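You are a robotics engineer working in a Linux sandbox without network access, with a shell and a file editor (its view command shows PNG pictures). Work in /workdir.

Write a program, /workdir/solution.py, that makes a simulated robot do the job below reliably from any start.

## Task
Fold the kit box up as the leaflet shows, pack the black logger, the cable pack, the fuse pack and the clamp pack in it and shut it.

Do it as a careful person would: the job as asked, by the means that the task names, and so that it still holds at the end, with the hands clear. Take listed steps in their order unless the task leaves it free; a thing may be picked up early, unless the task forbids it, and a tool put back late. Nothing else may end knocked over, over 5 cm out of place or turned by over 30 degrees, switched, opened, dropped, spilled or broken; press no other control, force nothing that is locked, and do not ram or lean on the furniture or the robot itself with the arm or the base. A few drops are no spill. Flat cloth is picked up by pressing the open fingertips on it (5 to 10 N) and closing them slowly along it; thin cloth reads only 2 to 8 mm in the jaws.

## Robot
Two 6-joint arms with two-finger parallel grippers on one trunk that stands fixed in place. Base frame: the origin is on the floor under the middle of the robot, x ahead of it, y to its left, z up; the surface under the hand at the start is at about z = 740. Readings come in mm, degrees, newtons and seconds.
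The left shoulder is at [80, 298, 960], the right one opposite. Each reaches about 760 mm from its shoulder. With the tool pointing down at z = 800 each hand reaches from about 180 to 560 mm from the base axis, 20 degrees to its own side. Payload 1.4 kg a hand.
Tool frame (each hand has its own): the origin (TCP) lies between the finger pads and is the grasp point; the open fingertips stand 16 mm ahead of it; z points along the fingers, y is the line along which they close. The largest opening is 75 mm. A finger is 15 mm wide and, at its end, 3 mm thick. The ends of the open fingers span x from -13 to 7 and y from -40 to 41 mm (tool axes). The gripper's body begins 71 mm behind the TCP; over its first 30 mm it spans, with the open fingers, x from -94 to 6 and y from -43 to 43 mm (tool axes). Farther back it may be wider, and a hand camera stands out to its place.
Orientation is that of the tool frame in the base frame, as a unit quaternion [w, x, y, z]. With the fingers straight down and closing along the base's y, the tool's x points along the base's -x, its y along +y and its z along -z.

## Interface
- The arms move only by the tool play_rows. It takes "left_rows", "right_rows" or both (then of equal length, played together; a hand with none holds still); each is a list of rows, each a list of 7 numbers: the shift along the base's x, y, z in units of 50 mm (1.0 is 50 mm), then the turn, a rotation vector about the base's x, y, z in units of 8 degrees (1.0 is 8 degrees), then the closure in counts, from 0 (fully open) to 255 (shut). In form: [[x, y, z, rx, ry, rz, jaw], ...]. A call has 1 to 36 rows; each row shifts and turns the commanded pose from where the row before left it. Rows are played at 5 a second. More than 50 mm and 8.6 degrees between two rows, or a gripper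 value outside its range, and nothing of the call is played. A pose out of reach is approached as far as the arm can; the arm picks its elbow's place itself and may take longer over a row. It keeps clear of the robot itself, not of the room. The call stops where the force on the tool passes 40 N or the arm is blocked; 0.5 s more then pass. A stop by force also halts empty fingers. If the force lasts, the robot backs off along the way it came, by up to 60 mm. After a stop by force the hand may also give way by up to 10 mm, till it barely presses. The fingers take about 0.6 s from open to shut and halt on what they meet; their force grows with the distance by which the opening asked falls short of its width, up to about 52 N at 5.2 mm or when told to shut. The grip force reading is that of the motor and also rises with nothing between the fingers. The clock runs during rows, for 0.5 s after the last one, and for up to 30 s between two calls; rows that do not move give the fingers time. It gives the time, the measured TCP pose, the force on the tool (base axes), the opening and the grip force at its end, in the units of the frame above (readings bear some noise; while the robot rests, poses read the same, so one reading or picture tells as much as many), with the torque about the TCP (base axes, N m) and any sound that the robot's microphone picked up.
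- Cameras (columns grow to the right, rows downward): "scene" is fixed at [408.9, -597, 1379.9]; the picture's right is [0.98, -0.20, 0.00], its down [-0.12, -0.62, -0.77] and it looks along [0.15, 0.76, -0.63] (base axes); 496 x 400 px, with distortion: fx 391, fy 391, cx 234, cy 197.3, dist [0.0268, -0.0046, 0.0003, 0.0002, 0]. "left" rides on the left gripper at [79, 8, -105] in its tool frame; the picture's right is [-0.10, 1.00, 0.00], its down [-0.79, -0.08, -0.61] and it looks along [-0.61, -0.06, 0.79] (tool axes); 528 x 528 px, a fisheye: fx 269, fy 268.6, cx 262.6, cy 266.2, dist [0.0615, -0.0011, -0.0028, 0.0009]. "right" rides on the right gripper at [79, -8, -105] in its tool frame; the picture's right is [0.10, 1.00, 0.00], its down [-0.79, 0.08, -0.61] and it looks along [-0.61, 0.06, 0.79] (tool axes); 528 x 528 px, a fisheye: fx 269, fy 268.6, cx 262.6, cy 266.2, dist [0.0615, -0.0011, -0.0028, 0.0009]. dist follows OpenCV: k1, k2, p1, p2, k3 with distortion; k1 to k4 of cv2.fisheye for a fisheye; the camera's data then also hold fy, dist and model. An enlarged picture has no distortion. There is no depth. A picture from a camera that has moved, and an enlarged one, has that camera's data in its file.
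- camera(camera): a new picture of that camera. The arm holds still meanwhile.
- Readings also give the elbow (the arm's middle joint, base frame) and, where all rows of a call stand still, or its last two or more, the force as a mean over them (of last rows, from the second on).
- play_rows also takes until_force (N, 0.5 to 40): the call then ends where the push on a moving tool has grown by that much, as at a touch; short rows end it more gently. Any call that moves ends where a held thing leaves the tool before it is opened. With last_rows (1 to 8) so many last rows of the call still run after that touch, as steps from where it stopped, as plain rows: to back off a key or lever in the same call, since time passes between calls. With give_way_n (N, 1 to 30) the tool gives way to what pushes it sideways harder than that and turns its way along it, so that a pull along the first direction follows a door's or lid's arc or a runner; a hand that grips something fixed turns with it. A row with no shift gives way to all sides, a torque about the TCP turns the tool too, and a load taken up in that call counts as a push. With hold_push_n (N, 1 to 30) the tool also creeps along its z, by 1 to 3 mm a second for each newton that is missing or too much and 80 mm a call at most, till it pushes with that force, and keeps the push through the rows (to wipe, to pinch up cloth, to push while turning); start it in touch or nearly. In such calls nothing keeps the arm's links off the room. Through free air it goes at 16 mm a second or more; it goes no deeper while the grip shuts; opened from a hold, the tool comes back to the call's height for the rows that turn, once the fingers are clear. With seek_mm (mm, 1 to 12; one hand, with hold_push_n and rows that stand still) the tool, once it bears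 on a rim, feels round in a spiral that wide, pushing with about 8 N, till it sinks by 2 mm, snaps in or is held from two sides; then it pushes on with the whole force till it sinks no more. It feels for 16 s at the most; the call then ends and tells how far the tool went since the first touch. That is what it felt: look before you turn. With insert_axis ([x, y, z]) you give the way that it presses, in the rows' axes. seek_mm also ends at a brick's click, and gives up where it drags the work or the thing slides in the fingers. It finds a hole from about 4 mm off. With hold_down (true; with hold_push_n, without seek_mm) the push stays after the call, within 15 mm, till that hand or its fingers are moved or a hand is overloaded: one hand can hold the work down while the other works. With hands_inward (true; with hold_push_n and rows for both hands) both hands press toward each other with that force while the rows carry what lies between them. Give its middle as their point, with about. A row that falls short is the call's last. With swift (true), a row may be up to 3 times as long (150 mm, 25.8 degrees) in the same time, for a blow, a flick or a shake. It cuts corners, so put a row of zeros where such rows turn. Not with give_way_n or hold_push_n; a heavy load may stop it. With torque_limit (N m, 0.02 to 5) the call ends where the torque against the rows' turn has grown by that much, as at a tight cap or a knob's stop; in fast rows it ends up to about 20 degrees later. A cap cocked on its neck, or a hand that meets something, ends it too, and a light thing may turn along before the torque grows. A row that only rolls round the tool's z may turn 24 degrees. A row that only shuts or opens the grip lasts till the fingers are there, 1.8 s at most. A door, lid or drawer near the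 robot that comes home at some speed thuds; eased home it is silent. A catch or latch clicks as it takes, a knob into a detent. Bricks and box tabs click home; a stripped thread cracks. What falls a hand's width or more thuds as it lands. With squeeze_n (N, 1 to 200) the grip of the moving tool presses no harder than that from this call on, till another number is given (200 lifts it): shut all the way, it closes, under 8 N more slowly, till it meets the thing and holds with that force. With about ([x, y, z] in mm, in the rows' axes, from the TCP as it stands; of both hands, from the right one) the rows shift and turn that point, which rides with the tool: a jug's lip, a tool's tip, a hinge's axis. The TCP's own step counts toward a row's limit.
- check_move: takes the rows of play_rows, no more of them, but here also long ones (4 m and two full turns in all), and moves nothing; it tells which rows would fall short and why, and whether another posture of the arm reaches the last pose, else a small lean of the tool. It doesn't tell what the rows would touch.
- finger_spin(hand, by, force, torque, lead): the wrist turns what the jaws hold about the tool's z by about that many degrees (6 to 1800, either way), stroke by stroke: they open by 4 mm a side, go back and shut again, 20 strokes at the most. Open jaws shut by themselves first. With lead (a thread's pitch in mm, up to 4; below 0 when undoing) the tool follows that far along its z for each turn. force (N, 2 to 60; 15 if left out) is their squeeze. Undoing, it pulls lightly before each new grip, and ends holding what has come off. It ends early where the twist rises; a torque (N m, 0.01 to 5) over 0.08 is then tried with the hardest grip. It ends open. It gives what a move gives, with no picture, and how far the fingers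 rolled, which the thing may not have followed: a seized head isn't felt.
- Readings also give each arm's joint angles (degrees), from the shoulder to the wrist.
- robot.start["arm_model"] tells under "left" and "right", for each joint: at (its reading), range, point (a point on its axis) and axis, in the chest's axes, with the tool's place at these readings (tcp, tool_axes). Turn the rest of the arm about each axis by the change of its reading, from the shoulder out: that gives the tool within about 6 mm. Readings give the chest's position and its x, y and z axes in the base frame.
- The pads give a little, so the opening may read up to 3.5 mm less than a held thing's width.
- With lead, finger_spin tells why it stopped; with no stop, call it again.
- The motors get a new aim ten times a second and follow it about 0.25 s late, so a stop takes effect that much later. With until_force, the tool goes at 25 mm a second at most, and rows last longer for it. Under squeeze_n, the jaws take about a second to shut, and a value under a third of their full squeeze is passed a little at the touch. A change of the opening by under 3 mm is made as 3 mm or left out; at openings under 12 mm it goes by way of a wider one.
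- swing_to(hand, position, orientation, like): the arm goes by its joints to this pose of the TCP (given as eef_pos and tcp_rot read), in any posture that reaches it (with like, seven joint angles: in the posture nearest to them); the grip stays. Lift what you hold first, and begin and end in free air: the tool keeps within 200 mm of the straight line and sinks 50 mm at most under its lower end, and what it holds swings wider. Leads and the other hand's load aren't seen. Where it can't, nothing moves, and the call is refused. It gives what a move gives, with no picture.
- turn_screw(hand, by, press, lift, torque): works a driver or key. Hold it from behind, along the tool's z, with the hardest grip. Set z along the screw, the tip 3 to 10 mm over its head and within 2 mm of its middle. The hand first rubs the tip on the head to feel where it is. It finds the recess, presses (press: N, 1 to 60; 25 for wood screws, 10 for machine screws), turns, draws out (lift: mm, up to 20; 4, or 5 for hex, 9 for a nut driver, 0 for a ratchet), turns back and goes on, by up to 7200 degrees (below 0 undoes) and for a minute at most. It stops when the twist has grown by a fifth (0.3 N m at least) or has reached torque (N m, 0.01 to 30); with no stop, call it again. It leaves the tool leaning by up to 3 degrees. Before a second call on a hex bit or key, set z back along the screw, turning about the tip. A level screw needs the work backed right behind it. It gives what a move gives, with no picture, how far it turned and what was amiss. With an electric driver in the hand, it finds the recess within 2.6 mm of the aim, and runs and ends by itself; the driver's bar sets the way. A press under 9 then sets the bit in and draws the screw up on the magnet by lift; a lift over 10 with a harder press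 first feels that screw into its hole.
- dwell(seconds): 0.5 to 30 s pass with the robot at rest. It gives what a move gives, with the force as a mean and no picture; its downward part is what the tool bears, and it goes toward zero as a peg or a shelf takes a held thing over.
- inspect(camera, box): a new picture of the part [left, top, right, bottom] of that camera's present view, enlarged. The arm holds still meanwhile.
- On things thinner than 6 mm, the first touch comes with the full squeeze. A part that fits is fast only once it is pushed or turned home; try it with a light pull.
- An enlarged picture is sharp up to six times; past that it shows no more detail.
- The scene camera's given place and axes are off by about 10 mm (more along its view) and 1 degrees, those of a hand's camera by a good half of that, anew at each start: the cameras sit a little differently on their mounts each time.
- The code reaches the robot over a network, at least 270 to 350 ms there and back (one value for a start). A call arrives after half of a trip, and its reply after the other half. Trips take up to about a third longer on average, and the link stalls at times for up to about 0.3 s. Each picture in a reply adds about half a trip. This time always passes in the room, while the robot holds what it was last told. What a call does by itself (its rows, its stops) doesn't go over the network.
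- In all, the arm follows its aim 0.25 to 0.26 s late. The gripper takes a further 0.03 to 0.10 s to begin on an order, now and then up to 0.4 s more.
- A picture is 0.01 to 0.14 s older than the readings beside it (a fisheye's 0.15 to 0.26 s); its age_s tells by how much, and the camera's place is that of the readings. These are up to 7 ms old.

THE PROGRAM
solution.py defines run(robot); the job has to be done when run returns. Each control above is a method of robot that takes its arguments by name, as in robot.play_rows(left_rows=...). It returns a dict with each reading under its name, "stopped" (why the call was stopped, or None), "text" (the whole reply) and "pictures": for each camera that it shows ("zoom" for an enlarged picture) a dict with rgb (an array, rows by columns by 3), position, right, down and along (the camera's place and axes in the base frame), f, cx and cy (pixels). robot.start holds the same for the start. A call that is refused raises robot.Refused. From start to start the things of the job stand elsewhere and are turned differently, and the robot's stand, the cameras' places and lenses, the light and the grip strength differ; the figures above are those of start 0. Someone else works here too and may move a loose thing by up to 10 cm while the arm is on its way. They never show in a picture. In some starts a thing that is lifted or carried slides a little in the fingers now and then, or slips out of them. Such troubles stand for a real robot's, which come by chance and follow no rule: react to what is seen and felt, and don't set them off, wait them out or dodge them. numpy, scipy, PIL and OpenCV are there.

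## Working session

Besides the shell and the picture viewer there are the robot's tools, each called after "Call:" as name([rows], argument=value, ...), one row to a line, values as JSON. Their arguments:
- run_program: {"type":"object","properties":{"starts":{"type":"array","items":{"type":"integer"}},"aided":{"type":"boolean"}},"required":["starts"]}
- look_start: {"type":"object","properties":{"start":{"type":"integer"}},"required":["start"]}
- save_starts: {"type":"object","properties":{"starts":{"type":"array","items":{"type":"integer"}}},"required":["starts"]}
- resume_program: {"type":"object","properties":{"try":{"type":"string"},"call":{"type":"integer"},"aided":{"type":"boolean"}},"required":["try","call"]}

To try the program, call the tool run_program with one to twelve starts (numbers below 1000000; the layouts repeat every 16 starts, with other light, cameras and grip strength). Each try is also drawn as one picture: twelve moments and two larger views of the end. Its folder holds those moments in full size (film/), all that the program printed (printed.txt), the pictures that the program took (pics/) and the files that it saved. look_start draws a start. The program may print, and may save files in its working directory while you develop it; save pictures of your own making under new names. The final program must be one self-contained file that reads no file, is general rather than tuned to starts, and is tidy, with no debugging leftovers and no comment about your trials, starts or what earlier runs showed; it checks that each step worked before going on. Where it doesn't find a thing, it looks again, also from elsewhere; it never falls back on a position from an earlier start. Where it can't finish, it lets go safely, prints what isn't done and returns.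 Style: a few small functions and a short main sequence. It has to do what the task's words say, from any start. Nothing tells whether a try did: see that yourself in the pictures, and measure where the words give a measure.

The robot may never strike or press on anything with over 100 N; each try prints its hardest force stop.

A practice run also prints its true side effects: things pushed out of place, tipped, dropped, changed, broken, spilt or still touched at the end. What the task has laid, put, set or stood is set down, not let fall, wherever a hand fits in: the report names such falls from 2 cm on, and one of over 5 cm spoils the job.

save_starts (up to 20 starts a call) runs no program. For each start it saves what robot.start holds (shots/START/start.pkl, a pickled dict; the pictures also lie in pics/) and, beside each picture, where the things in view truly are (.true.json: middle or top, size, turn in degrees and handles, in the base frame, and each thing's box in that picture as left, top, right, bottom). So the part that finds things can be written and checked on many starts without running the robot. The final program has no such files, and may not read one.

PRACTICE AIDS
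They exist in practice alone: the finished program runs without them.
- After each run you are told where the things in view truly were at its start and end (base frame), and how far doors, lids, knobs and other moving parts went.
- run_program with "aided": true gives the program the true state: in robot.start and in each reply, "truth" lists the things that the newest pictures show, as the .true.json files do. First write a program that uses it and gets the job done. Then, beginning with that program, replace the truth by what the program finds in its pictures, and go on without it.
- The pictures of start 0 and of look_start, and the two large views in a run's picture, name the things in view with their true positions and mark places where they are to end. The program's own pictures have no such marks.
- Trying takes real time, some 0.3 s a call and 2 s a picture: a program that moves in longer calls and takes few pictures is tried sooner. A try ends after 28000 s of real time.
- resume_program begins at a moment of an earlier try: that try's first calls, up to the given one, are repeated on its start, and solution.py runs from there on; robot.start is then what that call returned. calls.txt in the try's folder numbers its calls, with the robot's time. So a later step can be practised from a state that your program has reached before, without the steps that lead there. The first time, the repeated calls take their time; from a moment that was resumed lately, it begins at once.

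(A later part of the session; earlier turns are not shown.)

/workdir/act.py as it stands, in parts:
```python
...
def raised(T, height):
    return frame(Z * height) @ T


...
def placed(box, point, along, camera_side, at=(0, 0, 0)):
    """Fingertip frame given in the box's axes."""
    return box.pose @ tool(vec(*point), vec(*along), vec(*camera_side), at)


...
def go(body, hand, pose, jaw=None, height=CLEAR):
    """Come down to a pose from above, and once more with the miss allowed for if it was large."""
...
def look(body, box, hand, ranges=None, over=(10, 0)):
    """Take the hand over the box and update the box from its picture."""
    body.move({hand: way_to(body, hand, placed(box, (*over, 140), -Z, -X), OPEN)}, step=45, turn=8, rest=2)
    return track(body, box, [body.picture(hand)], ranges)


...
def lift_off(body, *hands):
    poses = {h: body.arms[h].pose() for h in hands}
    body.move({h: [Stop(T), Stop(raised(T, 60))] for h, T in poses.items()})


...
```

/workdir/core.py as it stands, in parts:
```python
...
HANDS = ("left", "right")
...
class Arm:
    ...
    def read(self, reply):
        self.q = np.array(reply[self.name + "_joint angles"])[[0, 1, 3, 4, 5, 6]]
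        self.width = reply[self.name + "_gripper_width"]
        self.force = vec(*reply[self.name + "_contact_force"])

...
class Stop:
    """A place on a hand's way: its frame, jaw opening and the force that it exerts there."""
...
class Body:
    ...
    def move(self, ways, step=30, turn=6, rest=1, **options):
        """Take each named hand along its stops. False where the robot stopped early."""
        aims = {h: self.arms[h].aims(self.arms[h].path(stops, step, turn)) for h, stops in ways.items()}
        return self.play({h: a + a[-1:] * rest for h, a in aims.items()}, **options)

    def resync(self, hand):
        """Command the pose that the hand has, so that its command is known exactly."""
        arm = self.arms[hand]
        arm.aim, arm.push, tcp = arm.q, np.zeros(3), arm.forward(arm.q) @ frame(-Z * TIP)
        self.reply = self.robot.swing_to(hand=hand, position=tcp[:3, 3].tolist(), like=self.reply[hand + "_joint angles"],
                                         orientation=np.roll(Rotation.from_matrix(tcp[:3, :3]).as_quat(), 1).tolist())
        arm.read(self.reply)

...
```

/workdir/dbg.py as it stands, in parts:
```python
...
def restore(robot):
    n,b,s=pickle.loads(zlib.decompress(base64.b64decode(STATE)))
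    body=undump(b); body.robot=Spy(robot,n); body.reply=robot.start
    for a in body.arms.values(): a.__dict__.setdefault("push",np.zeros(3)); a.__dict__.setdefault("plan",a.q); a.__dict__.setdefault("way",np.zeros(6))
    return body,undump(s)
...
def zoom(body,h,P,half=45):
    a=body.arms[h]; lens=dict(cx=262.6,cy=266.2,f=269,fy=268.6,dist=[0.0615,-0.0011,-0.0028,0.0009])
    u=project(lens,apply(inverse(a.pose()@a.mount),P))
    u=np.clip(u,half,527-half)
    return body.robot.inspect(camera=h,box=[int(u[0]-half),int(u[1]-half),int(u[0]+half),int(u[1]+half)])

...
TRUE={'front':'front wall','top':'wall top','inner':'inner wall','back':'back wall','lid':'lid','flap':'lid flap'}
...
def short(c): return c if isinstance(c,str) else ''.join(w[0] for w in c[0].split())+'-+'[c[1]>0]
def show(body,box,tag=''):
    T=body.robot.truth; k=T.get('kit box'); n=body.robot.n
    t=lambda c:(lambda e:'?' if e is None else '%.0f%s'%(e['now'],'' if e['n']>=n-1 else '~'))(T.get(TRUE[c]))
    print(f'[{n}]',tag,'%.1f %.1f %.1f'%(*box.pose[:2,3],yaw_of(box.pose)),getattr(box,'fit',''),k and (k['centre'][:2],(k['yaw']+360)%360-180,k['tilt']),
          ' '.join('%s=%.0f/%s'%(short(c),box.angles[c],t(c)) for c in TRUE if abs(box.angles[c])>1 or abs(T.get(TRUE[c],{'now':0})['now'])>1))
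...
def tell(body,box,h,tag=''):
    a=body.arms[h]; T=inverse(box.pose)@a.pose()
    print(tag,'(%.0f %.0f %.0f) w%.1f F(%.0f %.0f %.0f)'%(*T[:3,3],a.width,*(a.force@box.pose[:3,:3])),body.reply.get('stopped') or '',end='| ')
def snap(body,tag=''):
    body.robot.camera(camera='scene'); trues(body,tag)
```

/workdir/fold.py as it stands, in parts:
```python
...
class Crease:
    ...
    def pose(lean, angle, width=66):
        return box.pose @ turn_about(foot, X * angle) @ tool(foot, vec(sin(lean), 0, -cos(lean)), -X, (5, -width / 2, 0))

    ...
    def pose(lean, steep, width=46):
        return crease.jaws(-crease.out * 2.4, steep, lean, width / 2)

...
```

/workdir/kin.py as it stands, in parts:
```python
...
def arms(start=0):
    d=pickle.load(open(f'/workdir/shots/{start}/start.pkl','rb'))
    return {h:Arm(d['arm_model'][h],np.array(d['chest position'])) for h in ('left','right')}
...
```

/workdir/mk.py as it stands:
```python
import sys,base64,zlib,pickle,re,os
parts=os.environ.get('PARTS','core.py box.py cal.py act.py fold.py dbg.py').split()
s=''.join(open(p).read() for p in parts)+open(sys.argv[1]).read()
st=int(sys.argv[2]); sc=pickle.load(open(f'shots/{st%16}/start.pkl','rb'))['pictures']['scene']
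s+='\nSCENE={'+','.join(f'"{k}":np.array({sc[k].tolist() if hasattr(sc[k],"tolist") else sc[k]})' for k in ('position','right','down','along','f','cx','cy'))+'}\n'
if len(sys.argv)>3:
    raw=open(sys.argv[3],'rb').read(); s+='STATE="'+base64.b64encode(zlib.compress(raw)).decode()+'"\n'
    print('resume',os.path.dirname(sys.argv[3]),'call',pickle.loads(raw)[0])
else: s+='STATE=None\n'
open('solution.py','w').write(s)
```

```bash
cd /workdir && cat fold.py; cat e32.py e34.py e35.py
```

```text
# ---------------------------------------------------------------- folding

def strain(arm, poses):
    """How far a run of poses takes the arm beyond what it does with ease."""
    q, worst = arm.posture(poses[0])[0], 0
    for T in poses:
        q, miss = arm.solve(T, q)
        worst = max(worst, miss + max(0, q[2] - 152) + max(0, 50 - q[2]))
    return worst


def easiest(arm, options, poses):
    """The first of the options whose poses the arm takes with most ease."""
    return min(options, key=lambda option: round(strain(arm, poses(option))))


def swing(box, grip, crease, angles):
    """Frames of a grip that rides on a panel while its crease bends."""
    return [box.bent({crease: a}).frames()[crease] @ grip for a in angles]


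def backed(T, distance):
    return T @ frame(-Z * distance)


def steps(start, end, size=5):
    return np.linspace(start, end, int(abs(end - start) / size) + 2)


class Crease:
    """A level crease as a hand meets it: `u` runs outward from it, `z` upward from the card."""

    SPOTS = {"side": (30, 49.4), "wing": (-232, 41.6), "flap": (0, 42.6), "inner": (-9, 47.4)}

    def __init__(self, box, hand, panel):
        _, out, distance, _ = PANELS[panel]
        spot, self.depth = self.SPOTS[panel if isinstance(panel, str) else panel[0]]
        self.origin = box.at(*(out * distance + spot * abs(out[[1, 0, 2]]) + Z * CARD))
        self.out = box.way(*out)
        self.home = box.way(*(-X if out[1] else Y * side_of(hand)))

    def way(self, angle):
        return self.out * cos(angle) + Z * sin(angle)

    def jaws(self, point, steep, lean, offset):
        """Jaws across the crease, the hand standing at the angle `steep`, their middle `offset` outward of a point."""
        return tool(self.origin + point + self.way(steep - 90) * offset,
                    -self.way(steep) * cos(lean) - self.home * sin(lean), self.home, (6, 0, 0))


def pinch(body, box, hand, x, y, top, leans=(0, 10, 20, 28), P=16, SQ=11):
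    """Lift an edge from the table: one finger stands on the card while the other takes the edge along."""
    arm, foot = body.arms[hand], vec(x, y, CARD - 1)

    def pose(lean, angle, width=66):
        return box.pose @ turn_about(foot, X * angle) @ tool(foot, vec(sin(lean), 0, -cos(lean)), -X, (5, -width / 2, 0))

    lean = easiest(arm, leans, lambda a: [pose(a, t) for t in (-4, 20, 40, top)])
    go(body, hand, raised(pose(lean, -4, OPEN), 10), OPEN)
    stops = [Stop(pose(lean, -4, w), w, -Z * 3) for w in (OPEN, OPEN, 70, 65, 65)]
    body.move({hand: stops + [Stop(pose(lean, -4), push=-Z * P * k) for k in (0.5, 0.8, 1)]}, step=4); tell(body,box,hand,'dn')
    angles = np.r_[-4, -4, -3:4, steps(5, top, 4)]
    body.move({hand: [Stop(pose(lean, -4), 0, -Z * P)] + [Stop(pose(lean, a), push=-Z * P) for a in angles]}, rest=2, squeeze_n=SQ); tell(body,box,hand,'top')
    held = arm.width
    body.move({hand: [Stop(pose(lean, top, 70), 70)] * 2 + [Stop(backed(pose(lean, top, 70), 40))]})
    return held


def twist_side(body, box, hand, s, top=54, SQ=30):
    """Start a side by turning it at its lifted ear."""
    side = ("side", s)
    grips = [tool(vec(117 * s, 112, 4), vec(0, -sin(a), -cos(a)), Y, (6, 0, 0)) for a in (20, 30)]
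    grip = easiest(body.arms[hand], grips, lambda g: swing(box, g, side, (0, 20, 40, top)))
    start = box.frames()[side] @ grip
    go(body, hand, backed(start, 30), 66)
    body.move({hand: [Stop(start), Stop(start, push=-Z * 3)]}, step=10)
    body.move({hand: [Stop(start, 0, -Z * 3)]}, rest=4, squeeze_n=SQ); tell(body,box,hand,'sq')
    body.move({hand: [Stop(T, push=-Z * 3) for T in swing(box, grip, side, steps(0, top))]}, rest=2); tell(body,box,hand,'top')
    back = swing(box, grip, side, steps(top, 0.6 * (top - 13), 7))
    body.move({hand: [Stop(T) for T in back] + [Stop(back[-1], 66)] * 2 + [Stop(backed(back[-1], 50))]})


def lever(body, box, hand, panel, top=145):
    """Take a started panel nearly upright, with one finger in its crease and the other at its edge."""
    crease = Crease(box, hand, panel)

    def pose(lean, steep, width=46):
        return crease.jaws(-crease.out * 2.4, steep, lean, width / 2)

    lean, top = easiest(body.arms[hand], [(a, t) for t in (top, top - 10) for a in (10, 25, 35)],
                        lambda o: [pose(o[0], t) for t in (90, 120, o[1])])
    go(body, hand, raised(pose(lean, 90, 62), 8), 62)
    stops = [Stop(pose(lean, 90, 62), push=-Z * P) for P in (0, 6, 12)]
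    stops += [Stop(pose(lean, 90), 0, -Z * 12)] * 2 + [Stop(pose(lean, a), push=-Z * 12) for a in steps(90, top)]
    body.move({hand: stops}, rest=2, squeeze_n=15); tell(body,box,hand,'lever %d %d'%(lean,top)); snap(body)
    held = body.arms[hand].width
    body.move({hand: [Stop(pose(lean, top, 64), 64)] * 2 + [Stop(backed(pose(lean, top - 20, 64), 50))]})
    return held


def overbend(body, box, hand, panel, top=152, wait=0, P=8):
    """Draw a panel upright between the jaws, then bend it well past upright."""
    crease, start = Crease(box, hand, panel), min(box.angles[panel], 65)
    deep = min(crease.depth * sin(start) - 6, 0.55 * crease.depth)

    def stop(lean, angle, clear=0):
        steep = max(angle, 90)
        width = deep * sin(steep - angle) / cos(steep - angle) + CARD + 2 * clear
        edge = crease.way(angle) * crease.depth + (crease.way(angle - 90) - Z) * CARD / 2
        pose = crease.jaws(edge - crease.way(steep) * deep, steep, lean, clear - width / 2)
        return Stop(pose, width if angle < 88 else 0, -Z * np.interp(angle, (start, 90, top), (0, 2, P)))

    lean = easiest(body.arms[hand], (10, 20, 30), lambda a: [stop(a, t).pose for t in (start, 90, 115, 135)])
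    ready = stop(lean, start, 12)
    go(body, hand, ready.pose, ready.jaw)
    body.move({hand: [stop(lean, a) for a in np.r_[start, steps(start, 90, 8)]]}, rest=2, squeeze_n=200); tell(body,box,hand,'sq%d'%lean)
    body.move({hand: [stop(lean, a) for a in steps(90, top)]}, rest=3); tell(body,box,hand,'top')
    for _ in range(wait): body.robot.dwell(seconds=15)
    snap(body)
    back = [stop(lean, a) for a in steps(top, 90, 7)]
    body.move({hand: back + [Stop(back[-1].pose, 36)] * 2 + [Stop(backed(back[-1].pose, 50))]})


def flatten(body, box, hand, panel, top=168, P=18):
    """Fold a standing panel nearly flat between a finger on the card and one behind the panel."""
    crease = Crease(box, hand, panel)
    behind = crease.depth + 6

    def stop(lean, steep, width, force=1):
        return Stop(crease.jaws(-crease.out * behind, steep, lean, width / 2), width, (-Z * P - crease.out * 4) * force)

    lean = easiest(body.arms[hand], (10, 20, 30), lambda a: [stop(a, t, 50).pose for t in (90, 125)])
    go(body, hand, raised(stop(lean, 92, 73).pose, 8), 73)
    stops = [stop(lean, 92, 73, k) for k in (0, 0.5, 1)]
    stops += [stop(lean, a, w) for a, w in zip(steps(92, 122, 4), np.linspace(70, 58, 9))]
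    stops += [stop(lean, 124, w) for w in steps(55, 10, 5)]
    body.move({hand: stops}, rest=3, squeeze_n=200); tell(body,box,hand,'flat'); snap(body)
    body.move({hand: [stop(lean, a, w, k) for a, w, k in ((124, 25, 1), (120, 40, 1), (112, 55, 1), (104, 66, 0.5), (98, 70, 0))]})
    lift_off(body, hand)


def turn_ear(body, box, hand, ear, top=142):
    """Take an ear by its faces from above and roll it in."""
    s, out = ear[1], PANELS[ear][1]
    upright = box.bent({("side", s): 87})
    options = [(tool(X * s * 120 + out * 115 + Z * CARD / 2, -X * s, out * c), a) for a in (5, 20, 35) for c in (1, -1)]
    grip, first = easiest(body.arms[hand], options, lambda o: swing(upright, o[0], ear, (o[1], 60, 100, top - 10)))
    poses = swing(upright, grip, ear, steps(first, top, 7))
    start = poses[0].copy()
    start[:3, 3] = box.at(*(X * s * 132 + out * 115 + Z * CARD / 2), ear) * [1, 1, 0] + Z * start[2, 3]
    go(body, hand, start, 44)
    body.move({hand: [Stop(blend(start, poses[0], t), 44 * (1 - t)) for t in (0.3, 0.6, 1, 1, 1)] + [Stop(T) for T in poses]}, turn=8, rest=3, squeeze_n=200); tell(body,box,hand,'top')
    back = swing(upright, grip, ear, steps(top, 85, 7))
    body.move({hand: [Stop(T) for T in back] + [Stop(back[-1], 30)] * 2 + [Stop(raised(back[-1], 50))]}, turn=8, rest=0)


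def hold_side(body, box, hand, s, y, force=18, lean=30):
    """Keep the box still and one side upright, with a hand that leans away to its own side."""
    away = side_of(hand)

    def pose(angle):
        spot = box.bent({("side", s): angle}).at(s * 118, y, CARD / 2, ("side", s)) * [1, 1, 0] + Z * (TABLE + 11)
        return tool(spot, box.way(0, -sin(lean) * away, -cos(lean)), box.way(0, away, 0))

    go(body, hand, pose(box.angles["side", s]), 40)
    body.move({hand: [Stop(pose(a), w) for a, w in ((82, 26), (88, 12), (91, 0))]}, rest=4, squeeze_n=200)
    return Stop(pose(91), push=-Z * force)


def let_go(body, hand, jaw=40):
    here = body.arms[hand].pose()
    body.move({hand: [Stop(here), Stop(here, jaw), Stop(here), Stop(backed(here, 60))]})


BOX=[0]
def front_stop(box, y, z, tilt, width, finger, push=(0, 0)):
    """Jaws across the front wall with the tip of the inner (-1) or outer (1) finger at (y, z)."""
    return Stop(placed(box, (0, y, z), (0, -sin(tilt), -cos(tilt)), -X, (0, finger * width / 2, 0)), width, box.way(0, *push))


def raise_front(body, box, hand, holder, grip):
    """Tip the box, slip a finger under its front edge and push the front wall up."""
    def stop(angle, radius, force=4):
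        return front_stop(box, 86.5 + radius * cos(angle), 5 + radius * sin(angle), 35, 70, 1,
                          (-force, force * cos(angle) / 4))

    def tipped(angle):
        return turn_about(box.at(0, -341, 0), box.way(angle, 0, 0)) @ grip.pose

    body.move({holder: [Stop(tipped(a)) for a in (0, 1, 2, 3, 3.6)]}); snap(body)
    go(body, hand, stop(0, 125).pose, 70); tell(body,box,hand,'at')
    body.move({hand: [stop(0, r, 0) for r in (110, 100, 93, 88)]}); tell(body,box,hand,'in'); snap(body)
    body.move({holder: [Stop(tipped(a), push=grip.push * k) for a, k in ((2, 0), (1, 0.2), (0, 0.5), (0, 1))],
               hand: [stop(a, 88, f) for a, f in ((0, 1), (2, 2), (4, 3), (6, 4))]}); snap(body)
    body.move({hand: [stop(a, 88) for a in steps(8, 86, 6)]}); tell(body,box,hand,'up'); snap(body)
    body.move({hand: [stop(a, 90, 0) for a in (80, 65, 50)] + [Stop(raised(stop(35, 115).pose, 70))]}); snap(body)


def roll_front(body, box, hand):
    """Roll the inner wall over the ears and squeeze its tabs home."""
    def stop(y, z, width=0, push=(0, 0)):
        return front_stop(box, y + 2, z, 0, width, -1, push)

    go(body, hand, stop(168, 62).pose, 0, 130); tell(body,box,hand,'at')
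    body.move({hand: [stop(y, z, 0, (-4, 0)) for y, z in ((128, 70), (105, 84), (85, 90), (70, 87))]}, step=8, rest=0); tell(body,box,hand,'up'); snap(body)
    over = [stop(84 - 36 * sin(a), 55 + 36 * cos(a), min(54, 2 * (a - 30)), (-7 * cos(a), -9 * sin(a))) for a in steps(35, 90, 7)]
    body.move({hand: over}, rest=0); tell(body,box,hand,'over'); snap(body)
    down = [stop(48 + (50 - z) / 4, z, 52 - (50 - z) / 2.5, (0, -9)) for z in steps(50, 16, 4)]
    body.move({hand: down[:5]}, rest=1); tell(body,box,hand,'half'); snap(body)
    body.move({hand: down[5:]}, rest=2); tell(body,box,hand,'down'); snap(body)
    shut = [stop(y, 16, w, (0, -4)) for y, w in zip(steps(57, 76, 3), np.linspace(36, 10, 8))]
    body.move({hand: shut + [Stop(shut[-1].pose, 0)]}, rest=5, squeeze_n=200); tell(body,box,hand,'sq'); snap(body)
    here = body.arms[hand].pose()
    body.move({hand: [Stop(here, 40)] * 3 + [Stop(raised(here, 70))]}); snap(body)


def seat_front(body, box, hand):
    """Press on the top of the front wall."""
    pose = placed(box, (0, 83, 53), -Z, Y)
    go(body, hand, raised(pose, 10), 70)
    for force in (10, 20, 30):
        body.move({hand: [Stop(pose), Stop(pose, push=-Z * force)]}, step=4, rest=2); tell(body,box,hand,'seat'); snap(body)
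    lift_off(body, hand)


def hold_front(body, box, hand, force=15):
    """Take the double front wall between the jaws."""
    pose = placed(box, (0, 83, 20), -Z, -X)
    go(body, hand, pose, 40)
    body.move({hand: [Stop(pose, 0)]}, rest=5, squeeze_n=30)
    return Stop(pose, push=-Z * force)


def raise_lid(body, box, hand, holder, grip, top=95):
    """Tip the box, slip a finger under the flap and push the back wall and the lid up."""
    def stop(angle, radius=235, force=1.5):
        tilt = np.interp(angle, (0, 60, 100), (40, 35, 10))
        point = vec(0, -86.5 - radius * cos(angle), 5 + radius * sin(angle))
        return Stop(placed(box, point, (0, sin(tilt), -cos(tilt)), -X, (0, -35, 0)), 70, box.way(0, sin(angle), cos(angle)) * force)

    def tipped(angle):
        return turn_about(box.at(0, 88, 0), box.way(-angle, 0, 0)) @ grip.pose

    body.move({holder: [Stop(tipped(a)) for a in (0, 2, 4, 5.5)]}); snap(body)
    go(body, hand, stop(0, 278, 0).pose, 70); tell(body,box,hand,'at')
    body.move({hand: [stop(0, r, 0) for r in (260, 245, 237)]}); tell(body,box,hand,'in'); snap(body)
    body.move({holder: [Stop(tipped(a), push=grip.push * k) for a, k in ((3, 0), (1.5, 0.2), (0, 0.5), (0, 1))],
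               hand: [stop(a, 237) for a in (0, 1, 2, 3)]}); snap(body)
    body.move({hand: [stop(a) for a in steps(5, top, 5)]}); tell(body,box,hand,'up'); snap(body)
    body.move({hand: [stop(a, 240, 0) for a in steps(top, 35, 8)] + [stop(30, 290, 0)]}); snap(body)
def run(robot):
    body,box=restore(robot); L,R=body.arms['left'],body.arms['right']
    for s in (FAR,NEAR):
        p=('side',s); over=(10,0) if s==FAR else (-40,0)
        if s==NEAR:
            if pinch(body,box,'left',111*s,77,58)<45: return
            box.angles['front ear',s]=28
            look(body,box,'left')
            twist_side(body,box,'left',s)
            box.angles[p]=24
            look(body,box,'left',None,over); show(body,box)
            lever(body,box,'left',p)
            box.angles[p]=40
            look(body,box,'left',{p:(20,60)},over); show(body,box)
        for i in range(3):
            overbend(body,box,'left',p,152+3*i); box.angles.update({p:85,('front ear',s):0,('back ear',s):-8})
            look(body,box,'left',{p:(20,95)},over); show(body,box)
            if box.angles[p]<60: return
            if box.angles[p]>85: break
    checkpoint('sides',body,box)
    hold(body,box,'left',0,110,10)
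    for s in (FAR,NEAR):
        turn_ear(body,box,'right',('back ear',s)); box.angles['back ear',s]=76
    park(body,'right'); lift_off(body,'left')
    look(body,box,'left'); show(body,box); park(body,'left')
    hold(body,box,'right',0,-110,10)
    for s in (FAR,NEAR):
        turn_ear(body,box,'left',('front ear',s),148); box.angles['front ear',s]=80
    park(body,'left'); lift_off(body,'right'); park(body,'right')
    look(body,box,'left'); show(body,box); park(body,'left')
    checkpoint('ears',body,box)
def run(robot):
    body,box=restore(robot); L,R=body.arms['left'],body.arms['right']
    for h in HANDS: body.resync(h)
    grip=hold_side(body,box,'right',NEAR,-25); tell(body,box,'right','hold')
    box.angles['side',NEAR]=90
    look(body,box,'left',over=(10,130)); show(body,box)
    raise_front(body,box,'left','right',grip)
    if body.robot.truth['front wall']['now']<20: return
    box.angles.update(front=42,inner=10,top=5)
    look(body,box,'left',over=(10,130)); show(body,box)
    checkpoint('raised',body,box)
    roll_front(body,box,'left')
    tell(body,box,'right','hold')
    park(body,'left'); let_go(body,'right'); park(body,'right')
    box.angles.update(front=90,top=90,inner=90)
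    for s in (1,-1): box.angles.update({('side',s):90,('front ear',s):90})
    look(body,box,'left'); show(body,box)
    checkpoint('front',body,box)
def run(robot):
    body,box=restore(robot); L,R=body.arms['left'],body.arms['right']
    seat_front(body,box,'left')
    look(body,box,'left'); show(body,box); park(body,'left')
    checkpoint('seated',body,box)
    grip=hold_front(body,box,'left'); tell(body,box,'left','hold')
    raise_lid(body,box,'right','left',grip)
    park(body,'right'); let_go(body,'left')
    box.angles.update(back=30,lid=15)
    look(body,box,'left',{'back':(10,50),'lid':(0,45)},over=(10,20)); show(body,box); park(body,'left')
    checkpoint('lid',body,box)
```

```bash
cd /workdir; ls runs | tail -15; ls runs/062_start13 runs/062_start13/pics | head -80; python3 -c "
import json
d=json.load(open('shots/13/pics/000_scene.true.json'))
for t in (d if isinstance(d,list) else d.get('things',d)): print(t)
" | cut -c1-400
```

```text
050_start13
051_start13
052_start13
053_start13
054_start13
055_start13
056_start13
057_start13
057_start2
058_start13
059_start13
060_start13
061_start13
062_start13
063_start13
runs/062_start13:
calls.txt
ck_front.pkl
ck_raised.pkl
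film
film.png
pics
printed.txt
shot_215.pkl
shot_229.pkl
shot_247.pkl
solution.py

runs/062_start13/pics:
267_left.json
267_left.png
269_scene.json
269_scene.png
273_scene.json
273_scene.png
275_scene.json
275_scene.png
277_scene.json
277_scene.png
279_scene.json
279_scene.png
281_left.json
281_left.png
284_scene.json
284_scene.png
286_scene.json
286_scene.png
288_scene.json
288_scene.png
290_scene.json
290_scene.png
292_scene.json
292_scene.png
294_scene.json
294_scene.png
299_left.json
299_left.png
{'name': 'kit box', 'centre': [443.0, 120.0, 741.0], 'size': [183.0, 173.0, 3.0], 'yaw': -173.0, 'tilt': 0, 'foot_top_z': [740.0, 743.0], 'box': [170, 167, 256, 225]}
{'name': 'black logger', 'centre': [343.0, -296.0, 749.0], 'size': [70.0, 40.0, 18.0], 'yaw': 59.0, 'tilt': 0, 'foot_top_z': [740.0, 758.0], 'box': [184, 326, 218, 370]}
{'name': 'kit box inside', 'top': [443.0, 119.0, 743.0], 'size': [156.0, 136.0], 'yaw': -173.0}
{'name': 'cable pack', 'centre': [537.0, -328.0, 749.0], 'size': [75.0, 45.0, 18.0], 'yaw': 2.0, 'tilt': 0, 'foot_top_z': [740.0, 758.0], 'box': [284, 322, 331, 358]}
{'name': 'fuse pack', 'centre': [352.0, 429.0, 748.0], 'size': [50.0, 35.0, 17.0], 'yaw': 20.0, 'tilt': 0, 'foot_top_z': [740.0, 757.0]}
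{'name': 'clamp pack', 'centre': [482.0, 400.0, 749.0], 'size': [60.0, 40.0, 18.0], 'yaw': -171.0, 'tilt': 0, 'foot_top_z': [740.0, 758.0], 'box': [195, 124, 217, 140]}
{'name': 'kit box right front ear', 'centre': [315.0, 218.0, 741.0], 'handles': [[316.0, 241.0, 741.0]], 'moves': 'turns', 'axis': [0.99, 0.12, 0.0], 'pivot': [317.0, 189.0, 741.0], 'now': -0.0, 'shut_open': [90.0, 0.0], 'box': [151, 171, 169, 186]}
{'name': 'kit box right side', 'centre': [328.0, 107.0, 741.0], 'moves': 'turns', 'axis': [-0.12, 0.99, 0.0], 'pivot': [352.0, 109.0, 741.0], 'now': 0.0, 'shut_open': [90.0, 0.0], 'box': [153, 182, 186, 230]}
{'name': 'kit box right back ear', 'centre': [341.0, -3.0, 741.0], 'handles': [[347.0, -24.0, 741.0]], 'moves': 'turns', 'axis': [-0.99, -0.12, 0.0], 'pivot': [337.0, 24.0, 741.0], 'now': 0.0, 'shut_open': [90.0, 0.0], 'box': [168, 224, 191, 245]}
{'name': 'kit box right lid wing', 'centre': [364.0, -111.0, 741.0], 'handles': [[351.0, -124.0, 741.0]], 'moves': 'turns', 'axis': [-0.12, 0.99, 0.0], 'pivot': [382.0, -106.0, 741.0], 'now': 0.0, 'shut_open': [90.0, 0.0], 'box': [183, 241, 215, 292]}
{'name': 'kit box front wall', 'centre': [430.0, 231.0, 741.0], 'moves': 'turns', 'axis': [0.99, 0.12, 0.0], 'pivot': [433.0, 206.0, 741.0], 'now': -0.0, 'shut_open': [90.0, 0.0], 'box': [165, 157, 232, 181]}
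{'name': 'kit box wall top', 'centre': [427.0, 258.0, 741.0], 'moves': 'turns', 'axis': [0.99, 0.12, 0.0], 'pivot': [427.0, 255.0, 741.0], 'now': -0.0, 'shut_open': [90.0, 0.0], 'box': [167, 156, 226, 171]}
{'name': 'kit box inner wall', 'centre': [423.0, 286.0, 741.0], 'handles': [[422.0, 302.0, 741.0]], 'moves': 'turns', 'axis': [0.99, 0.12, 0.0], 'pivot': [426.0, 262.0, 741.0], 'now': -0.0, 'shut_open': [90.0, 0.0], 'box': [173, 147, 225, 168]}
{'name': 'kit box back wall', 'centre': [456.0, 10.0, 741.0], 'moves': 'turns', 'axis': [-0.99, -0.12, 0.0], 'pivot': [453.0, 34.0, 741.0], 'now': -0.0, 'shut_open': [90.0, 0.0], 'box': [187, 207, 263, 240]}
{'name': 'kit box lid', 'centre': [468.0, -96.0, 741.0], 'moves': 'turns', 'axis': [-0.99, -0.12, 0.0], 'pivot': [459.0, -14.0, 741.0], 'now': 0.0, 'shut_open': [90.0, 0.0], 'box': [194, 220, 291, 295]}
{'name': 'kit box lid flap', 'centre': [480.0, -196.0, 741.0], 'handles': [[482.0, -209.0, 741.0]], 'moves': 'turns', 'axis': [-0.99, -0.12, 0.0], 'pivot': [478.0, -176.0, 741.0], 'now': 0.0, 'shut_open': [90.0, 0.0], 'box': [218, 270, 293, 309]}
```

View /workdir/start0/pics/000_scene.png

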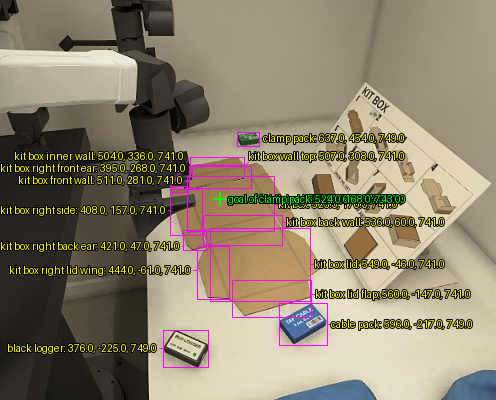

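```bash
cd /workdir && cat runs/062_start13/printed.txt | cut -c1-420; echo; cat runs/063_start13/printed.txt | cut -c1-420; cat mont.py
```

```text
OFF [-3.5  1.3  0.4] hold (-91 -24 12) w2.1 F(-2 -4 1) | [215]  399.8 101.8 -5.1 (128, 196) ([404.0, 96.0], -6.0, 0) s-=90/90 fe-=81/78 be-=77/75 s+=87/86~ fe+=78/77 be+=77/75
[217]  ([402.0, 92.0, 755.0], -5.0, 5) back=1 s-=86 fe-=78 be-=75 s+=86~ fe+=77 be+=75
OFF [-1.2  4.  -3. ] at (-0 184 24) w69.0 F(-0 1 1) | in (-1 149 24) w69.0 F(2 1 -2) | [221]  ([402.0, 93.0, 755.0], -5.0, 5) back=2 s-=86 fe-=78 be-=75 s+=86~ fe+=77 be+=75
[223]  ([403.0, 91.0, 741.0], -6.0, 0) front=9 top=5 inner=4 s-=90 fe-=78 be-=75 s+=86~ fe+=77 be+=75
up (1 62 112) w69.2 F(4 2 -1) | [225]  ([403.0, 91.0, 741.0], -6.0, 0) front=79 top=7 inner=6 s-=90 fe-=89 be-=75 s+=81 fe+=87 be+=75
[227]  ([403.0, 91.0, 741.0], -6.0, 0) front=38 top=1 inner=1 s-=90 fe-=86 be-=75 s+=81~ fe+=77 be+=75
[229]  399.9 97.1 -5.5 (100, 191) ([403.0, 91.0], -6.0, 0) front=37/38 top=1/1 inner=7/1 s-=90/90 fe-=81/86 be-=77/75 s+=81/81~ fe+=78/77 be+=77/75
CHECKPOINT raised 229
at (-0 170 62) w0.0 F(-0 1 2) | up (0 70 88) w0.0 F(-5 5 0) | [232]  ([403.0, 91.0, 741.0], -6.0, 0) front=91 top=14 inner=12 s-=90 fe-=90 be-=75 s+=79 fe+=92 be+=75
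over (0 69 42) w54.5 F(-1 0 3) | [234]  ([403.0, 91.0, 741.0], -6.0, 0) front=87 top=89 inner=19 s-=90 fe-=90 be-=75 s+=89 fe+=91 be+=75
half (0 73 26) w47.5 F(1 -1 6) | [236]  ([403.0, 91.0, 741.0], -6.0, 0) front=88 top=97 inner=32 s-=90 fe-=90 be-=75 s+=90 fe+=90 be+=75
down (-3 72 4) w39.1 F(1 -2 4) | [238]  ([403.0, 91.0, 741.0], -6.0, 0) front=88 top=97 inner=49 s-=90 fe-=90 be-=75 s+=90 fe+=90 be+=75
sq (-4 84 6) w8.5 F(2 -2 -5) | [240]  ([404.0, 91.0, 742.0], -6.0, 0) front=90 top=70 inner=110 s-=90 fe-=90 be-=75 s+=90 fe+=90 be+=75
[242]  ([404.0, 91.0, 741.0], -6.0, 0) front=90 top=70 inner=108 s-=90 fe-=90 be-=75 s+=90 fe+=90 be+=75
hold (-95 -29 8) w2.1 F(-1 -1 22) | [247]  404.2 95.7 -5.6 (173, 214) ([407.0, 91.0], -6.0, 0) front=88/90 top=88/70 inner=90/108 s-=89/90 fe-=90/90 be-=77/75 s+=90/90 fe+=90/90 be+=77/75
CHECKPOINT front 247

seat (-2 81 55) w71.8 F(-2 -0 13) | [250]  ([407.0, 91.0, 741.0], -6.0, 0) front=90 top=70 inner=108 s-=90 fe-=90 be-=75 s+=90 fe+=90 be+=75
seat (-3 82 53) w71.7 F(-2 -2 23) | [252]  ([407.0, 91.0, 742.0], -6.0, 0) front=90 top=70 inner=108 s-=89 fe-=90 be-=75 s+=90 fe+=90 be+=75
seat (-6 82 48) w71.7 F(-2 -3 28) | [254]  ([407.0, 91.0, 742.0], -6.0, 0) front=90 top=71 inner=107 s-=89 fe-=90 be-=75 s+=90 fe+=90 be+=75
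[257]  403.2 94.4 -5.8 (164, 204) ([407.0, 91.0], -6.0, 0) front=88/90 top=87/70 inner=90/107 s-=89/89 fe-=90/90 be-=77/75 s+=90/90 fe+=90/90 be+=78/75
CHECKPOINT seated 258
hold (-1 84 20) w9.0 F(-3 1 -0) | [262]  ([406.0, 93.0, 748.0], -7.0, 4) front=90 top=70 inner=110 back=-2 s-=88 fe-=90 be-=75 s+=90 fe+=90 be+=75
OFF [-7.7  4.3 13.5] OFF [-1.   1.3 13.6] at (-1 -336 41) w68.3 F(-2 -3 11) | in (-3 -294 42) w68.6 F(2 -3 4) | [266]  ([406.0, 93.0, 749.0], -7.0, 5) front=90 top=70 inner=110 back=-2~ s-=88 fe-=90 be-=75~ s+=90 fe+=90 be+=75~
[268]  ([406.0, 93.0, 742.0], -7.0, 0) front=90 top=71 inner=109 back=-2~ lid=4 s-=88 fe-=90 be-=75~ s+=90 fe+=90 be+=75~
up (1 -20 245) w68.7 F(2 0 2) | [270]  ([406.0, 93.0, 742.0], -7.0, 0) front=90 top=72 inner=108 back=-1 lid=4~ s-=88 fe-=90 be-=75 s+=88 fe+=90 be+=76
[272]  ([406.0, 93.0, 742.0], -7.0, 0) front=90 top=72 inner=108 back=-1~ lid=4~ flap=1 s-=88 fe-=90 be-=75 s+=88 fe+=90 be+=76
[276]  403.2 94.4 -5.8 (79, 192) ([419.0, 104.0], -9.0, 0) front=88/52 top=87/51 inner=90/60 back=30/-1~ lid=15/4~ flap=0/1 s-=89/83 fe-=90/82 be-=77/75 s+=90/86 fe+=90/85 be+=78/75
CHECKPOINT lid 277
import sys
from PIL import Image
def mont(files,out,cols=3,scale=1.0):
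    ims=[Image.open(f).convert('RGB') if isinstance(f,str) else Image.fromarray(f) for f in files]
    w=max(i.size[0] for i in ims);h=max(i.size[1] for i in ims)
    rows=(len(ims)+cols-1)//cols
    W=Image.new('RGB',(w*cols,h*rows))
    for i,m in enumerate(ims): W.paste(m,((i%cols)*w,(i//cols)*h))
    if scale!=1: W=W.resize((int(W.size[0]*scale),int(W.size[1]*scale)),Image.LANCZOS)
    W.save(out)
if __name__=='__main__':
    mont(sys.argv[3:],'/workdir/v/a.png',int(sys.argv[1]),float(sys.argv[2]))
```

View /workdir/runs/062_start13/pics/299_left.png

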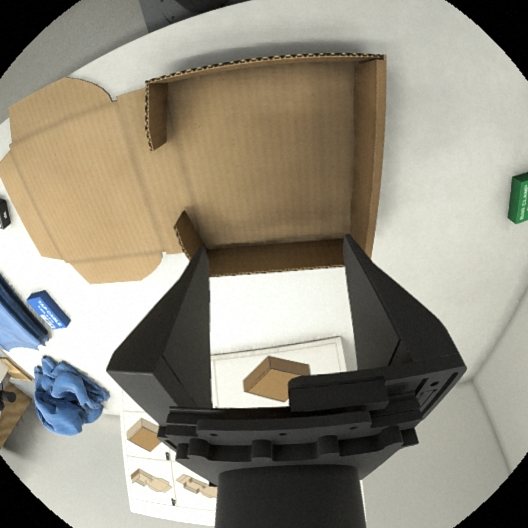

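```bash
cd /workdir && cat > e36.py <<'EOF'
def run(robot):
    body,box=restore(robot); L,R=body.arms['left'],body.arms['right']
    zoom(body,'left',box.at(-50,78,3),30)
    def at(z,x=0): return placed(box,(x,83,z),-Z,-X)
    for sq in (12,25):
        go(body,'left',at(36),40)
        body.move({'left':[Stop(at(36),0)]},rest=5,squeeze_n=sq); tell(body,box,'left','sq'); snap(body)
        for z,f in ((32,0.6),(26,1.1),(18,1.2)):
            body.move({'left':[Stop(at(z),push=-Z*sq*f)]},step=3,rest=2); tell(body,box,'left','dn'); snap(body)
            print([l for l in body.reply['text'].split('\n') if not l.startswith(('left','right','chest'))])
        here=L.pose()
        body.move({'left':[Stop(here,40)]*3+[Stop(raised(here,70))]}); snap(body)
    look(body,box,'left'); show(body,box)
    zoom(body,'left',box.at(-50,78,3),30)
EOF
python3 mk.py e36.py 13 runs/062_start13/ck_front.pkl
```

```text
resume runs/062_start13 call 247
```

Call:
resume_program(try="062_start13", call=247, aided=true)

```text
start 13: the program ran to its end; ended at 663 s after 27 calls; force stops 2, the hardest at 40 N; side effects: none; picture: runs/064_start13/film.png
truly, at the start (base frame, mm): kit box middle [443.0, 120.0, 741.0], turned -173.0 degrees; black logger middle [343.0, -296.0, 749.0], turned 59.0 degrees; kit box inside top [443.0, 119.0, 743.0], turned -173.0 degrees; cable pack middle [537.0, -328.0, 749.0], turned 2.0 degrees; fuse pack middle [352.0, 429.0, 748.0], turned 20.0 degrees; clamp pack middle [482.0, 400.0, 749.0], turned -171.0 degrees; kit box right front ear middle [315.0, 218.0, 741.0], turned to -0.0 degrees (shut 90.0, open 0.0); kit box right side middle [328.0, 107.0, 741.0], turned to 0.0 degrees (shut 90.0, open 0.0); kit box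 right back ear middle [341.0, -3.0, 741.0], turned to 0.0 degrees (shut 90.0, open 0.0); kit box right lid wing middle [364.0, -111.0, 741.0], turned to 0.0 degrees (shut 90.0, open 0.0); kit box front wall middle [430.0, 231.0, 741.0], turned to -0.0 degrees (shut 90.0, open 0.0); kit box wall top middle [427.0, 258.0, 741.0], turned to -0.0 degrees (shut 90.0, open 0.0); kit box inner wall middle [423.0, 286.0, 741.0], turned to -0.0 degrees (shut 90.0, open 0.0); kit box back wall middle [456.0, 10.0, 741.0], turned to -0.0 degrees (shut 90.0, open 0.0); kit box lid middle [468.0, -96.0, 741.0], turned to 0.0 degrees (shut 90.0, open 0.0); kit box lid flap middle [480.0, -196.0, 741.0], turned to 0.0 degrees (shut 90.0, open 0.0)
truly, at the end (base frame, mm): kit box middle [407.0, 95.0, 741.0], turned 174.0 degrees; black logger middle [343.0, -296.0, 749.0], turned 59.0 degrees; kit box inside top [407.0, 94.0, 743.0], turned 174.0 degrees; cable pack middle [537.0, -328.0, 749.0], turned 2.0 degrees; fuse pack middle [352.0, 429.0, 748.0], turned 20.0 degrees; clamp pack middle [482.0, 400.0, 749.0], turned -171.0 degrees; kit box wall top middle [416.0, 178.0, 791.0], turned to 74.7 degrees (shut 90.0, open 0.0); kit box left side middle [499.0, 86.0, 766.0], turned to 88.5 degrees (shut 90.0, open 0.0); kit box inner wall middle [416.0, 175.0, 768.0], turned to 104.2 degrees (shut 90.0, open 0.0); kit box left back ear middle [463.0, -1.0, 767.0], turned to 74.9 degrees (shut 90.0, open 0.0); kit box front wall middle [417.0, 182.0, 766.0], turned to 89.6 degrees (shut 90.0, open 0.0); kit box right side middle [316.0, 105.0, 766.0], turned to 88.5 degrees (shut 90.0, open 0.0); kit box right back ear middle [332.0, 12.0, 767.0], turned to 74.7 degrees (shut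 90.0, open 0.0); kit box right front ear middle [354.0, 185.0, 767.0], turned to 89.6 degrees (shut 90.0, open 0.0); kit box back wall middle [395.0, -15.0, 742.0], turned to 0.3 degrees (shut 90.0, open 0.0); kit box lid flap middle [373.0, -221.0, 742.0], turned to 0.3 degrees (shut 90.0, open 0.0)
truly, parts that move: kit box right front ear turns from 90 (shut) to 0 (open) degrees: -0 at the start, -0 to 89.8 on the way, 89.6 at the end; kit box right side turns from 90 (shut) to 0 (open) degrees: 0 at the start, 0 to 89.7 on the way, 88.5 at the end; kit box right back ear turns from 90 (shut) to 0 (open) degrees: 0 at the start, 0 to 75.1 on the way, 74.7 at the end; kit box right lid wing turns from 90 (shut) to 0 (open) degrees: 0 at the start, 0 to 0 on the way, 0 at the end; kit box front wall turns from 90 (shut) to 0 (open) degrees: -0 at the start, -0 to 90 on the way, 89.6 at the end; kit box wall top turns from 90 (shut) to 0 (open) degrees: -0 at the start, -0 to 74.7 on the way, 74.7 at the end; kit box inner wall turns from 90 (shut) to 0 (open) degrees: -0 at the start, -0 to 110.3 on the way, 104.2 at the end; kit box back wall turns from 90 (shut) to 0 (open) degrees: -0 at the start, -0.9 to 1.9 on the way, 0.3 at the end
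sq (-0 84 37) w18.1 F(1 1 -1) | [251]  ([407.0, 91.0, 741.0], -6.0, 0) front=90 top=70 inner=108 s-=90 fe-=90 be-=75 s+=90 be+=75
dn (1 84 36) w8.7 F(2 -0 13) | [253]  ([407.0, 91.0, 742.0], -6.0, 0) front=90 top=70 inner=110 s-=88 fe-=90 be-=75 s+=90 be+=75
['clock: 635.8']
dn (1 84 35) w8.7 F(2 -1 21) | [255]  ([407.0, 91.0, 742.0], -6.0, 0) front=90 top=70 inner=110 s-=88 fe-=90 be-=75 s+=90 be+=75
['clock: 637.9']
dn (-0 84 33) w8.7 F(1 -1 25) | [257]  ([407.0, 91.0, 742.0], -6.0, 1) front=90 top=70 inner=110 s-=88 fe-=90 be-=75 s+=90 be+=75
['clock: 640.1']
TEXT 258 ['stopped in row 2 (left hand): the force on the tool passed its limit at 40 N (the readings are from after the stop); the commanded'] []
[259]  ([406.0, 92.0, 741.0], -6.0, 0) front=88 top=73 inner=89 s-=88 fe-=89 be-=75 s+=89 be+=75
OFF [-0.8  2.  -4.5] sq (3 83 36) w12.7 F(1 1 0) | [263]  ([417.0, 91.0, 756.0], -6.0, 5) front=89 top=71 inner=103 back=2 s-=88 fe-=90 be-=75 s+=89 be+=75
dn (-8 84 12) w8.7 F(1 1 10) | [265]  ([407.0, 92.0, 741.0], -6.0, 0) front=90 top=72 inner=108 s-=88 fe-=90 be-=75 s+=88 be+=75
['clock: 652.2', 'stops so far: 1, the hardest at 40 N']
dn (-9 84 10) w8.5 F(1 -0 22) | [267]  ([407.0, 92.0, 741.0], -6.0, 0) front=90 top=72 inner=108 s-=88 fe-=90 be-=75 s+=88 be+=75
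['clock: 654.5', 'stops so far: 1, the hardest at 40 N']
dn (-10 85 8) w8.5 F(1 -1 26) | [269]  ([407.0, 92.0, 741.0], -6.0, 0) front=90 top=73 inner=107 s-=88 fe-=90 be-=75 s+=88 be+=75
['clock: 656.8', 'stops so far: 1, the hardest at 40 N']
TEXT 270 ['stopped in row 2 (left hand): the force on the tool passed its limit at 40 N (the readings are from after the stop); the commanded'] []
[271]  ([407.0, 93.0, 741.0], -6.0, 0) front=90 top=74 inner=105 s-=88 fe-=90 be-=75 s+=88 be+=75
[273]  403.0 97.5 -5.5 (180, 216) ([407.0, 95.0], -6.0, 0) front=87/90 top=87/75 inner=90/104 s-=89/88 fe-=90/90 be-=77/75 s+=89/88 fe+=90/? be+=77/75
```

```bash
cd /workdir && ls runs/064_start13/pics/*.png; python3 mont.py 2 1.0 $(ls runs/064_start13/pics/*zoom*.png); tail -30 runs/064_start13/calls.txt | cut -c1-200
```

```text
runs/064_start13/pics/303_left.png
runs/064_start13/pics/304_zoom.png
runs/064_start13/pics/307_scene.png
runs/064_start13/pics/309_scene.png
runs/064_start13/pics/311_scene.png
runs/064_start13/pics/313_scene.png
runs/064_start13/pics/315_scene.png
runs/064_start13/pics/319_scene.png
runs/064_start13/pics/321_scene.png
runs/064_start13/pics/323_scene.png
runs/064_start13/pics/325_scene.png
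runs/064_start13/pics/327_scene.png
runs/064_start13/pics/329_left.png
runs/064_start13/pics/330_zoom.png
245 624.6 s play_rows
246 627.5 s play_rows
247 627.8 s camera
248 628.2 s inspect
249 631.6 s play_rows
250 633.7 s play_rows
251 634.0 s camera
252 635.8 s play_rows
253 636.1 s camera
254 637.9 s play_rows
255 638.1 s camera
256 640.1 s play_rows
257 640.4 s camera
258 641.7 s play_rows
259 642.0 s camera
260 645.4 s play_rows
261 647.8 s play_rows
262 650.1 s play_rows
263 650.4 s camera
264 652.2 s play_rows
265 652.5 s camera
266 654.5 s play_rows
267 654.8 s camera
268 656.8 s play_rows
269 657.1 s camera
270 658.3 s play_rows
271 658.6 s camera
272 661.6 s play_rows
273 661.9 s camera
274 662.7 s inspect
```

View /workdir/v/a.png

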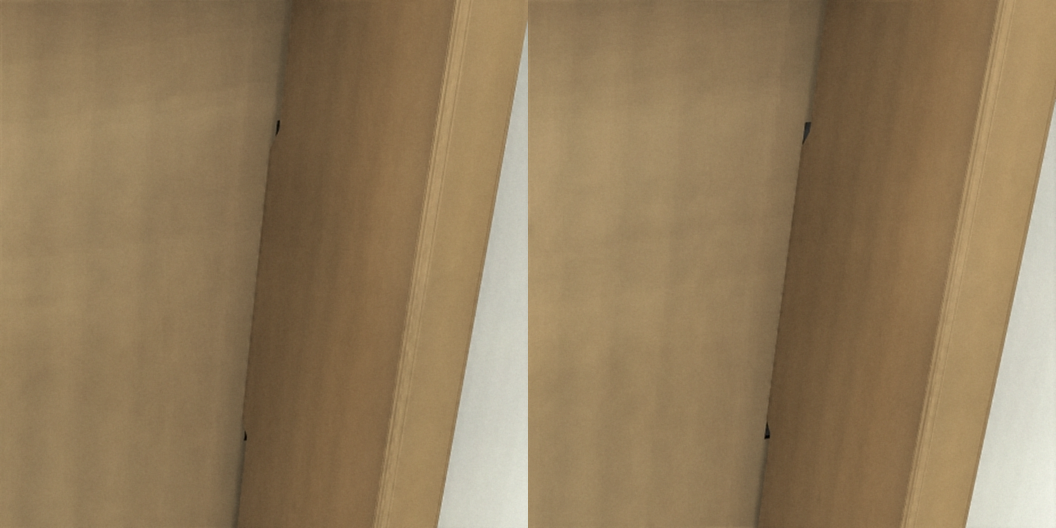

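```bash
cd /workdir && cat >> dbg.py <<'EOF'
def refresh(robot,n):
    body,box=restore(robot); body.robot.n=n
    for h in HANDS: body.arms[h].read(robot.start); body.arms[h].jaw=body.arms[h].width
    for h in HANDS: body.resync(h)
    return body,box
def fine(body,*names):
    body.robot.camera(camera='scene'); T=body.robot.truth
    print('[%d]'%body.robot.n,' '.join('%s=%.1f%s'%(short(c),T[TRUE[c]]['now'],'' if T[TRUE[c]]['n']>=body.robot.n else '~') for c in names),T['kit box']['centre'])
EOF
cat > e37.py <<'EOF'
def run(robot):
    body,box=refresh(robot,274); L,R=body.arms['left'],body.arms['right']
    look(body,box,'left'); show(body,box)
    F=lambda:fine(body,'front','top','inner')
    for y in (82,77):
        pose = placed(box, (0, y, 54), -Z, Y)
        go(body,'left',raised(pose,10),70)
        for force in (8,16,26,32):
            body.move({'left':[Stop(pose),Stop(pose,push=-Z*force)] if force==8 else [Stop(pose,push=-Z*force)]},step=4,rest=3); tell(body,box,'left','seat'); F()
        zoom(body,'left',L.pose()[:3,3],120)
        lift_off(body,'left'); F()
    look(body,box,'left'); show(body,box)
    zoom(body,'left',box.at(-50,78,3),30)
EOF
python3 mk.py e37.py 13 runs/062_start13/ck_front.pkl
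```

```text
resume runs/062_start13 call 247
```

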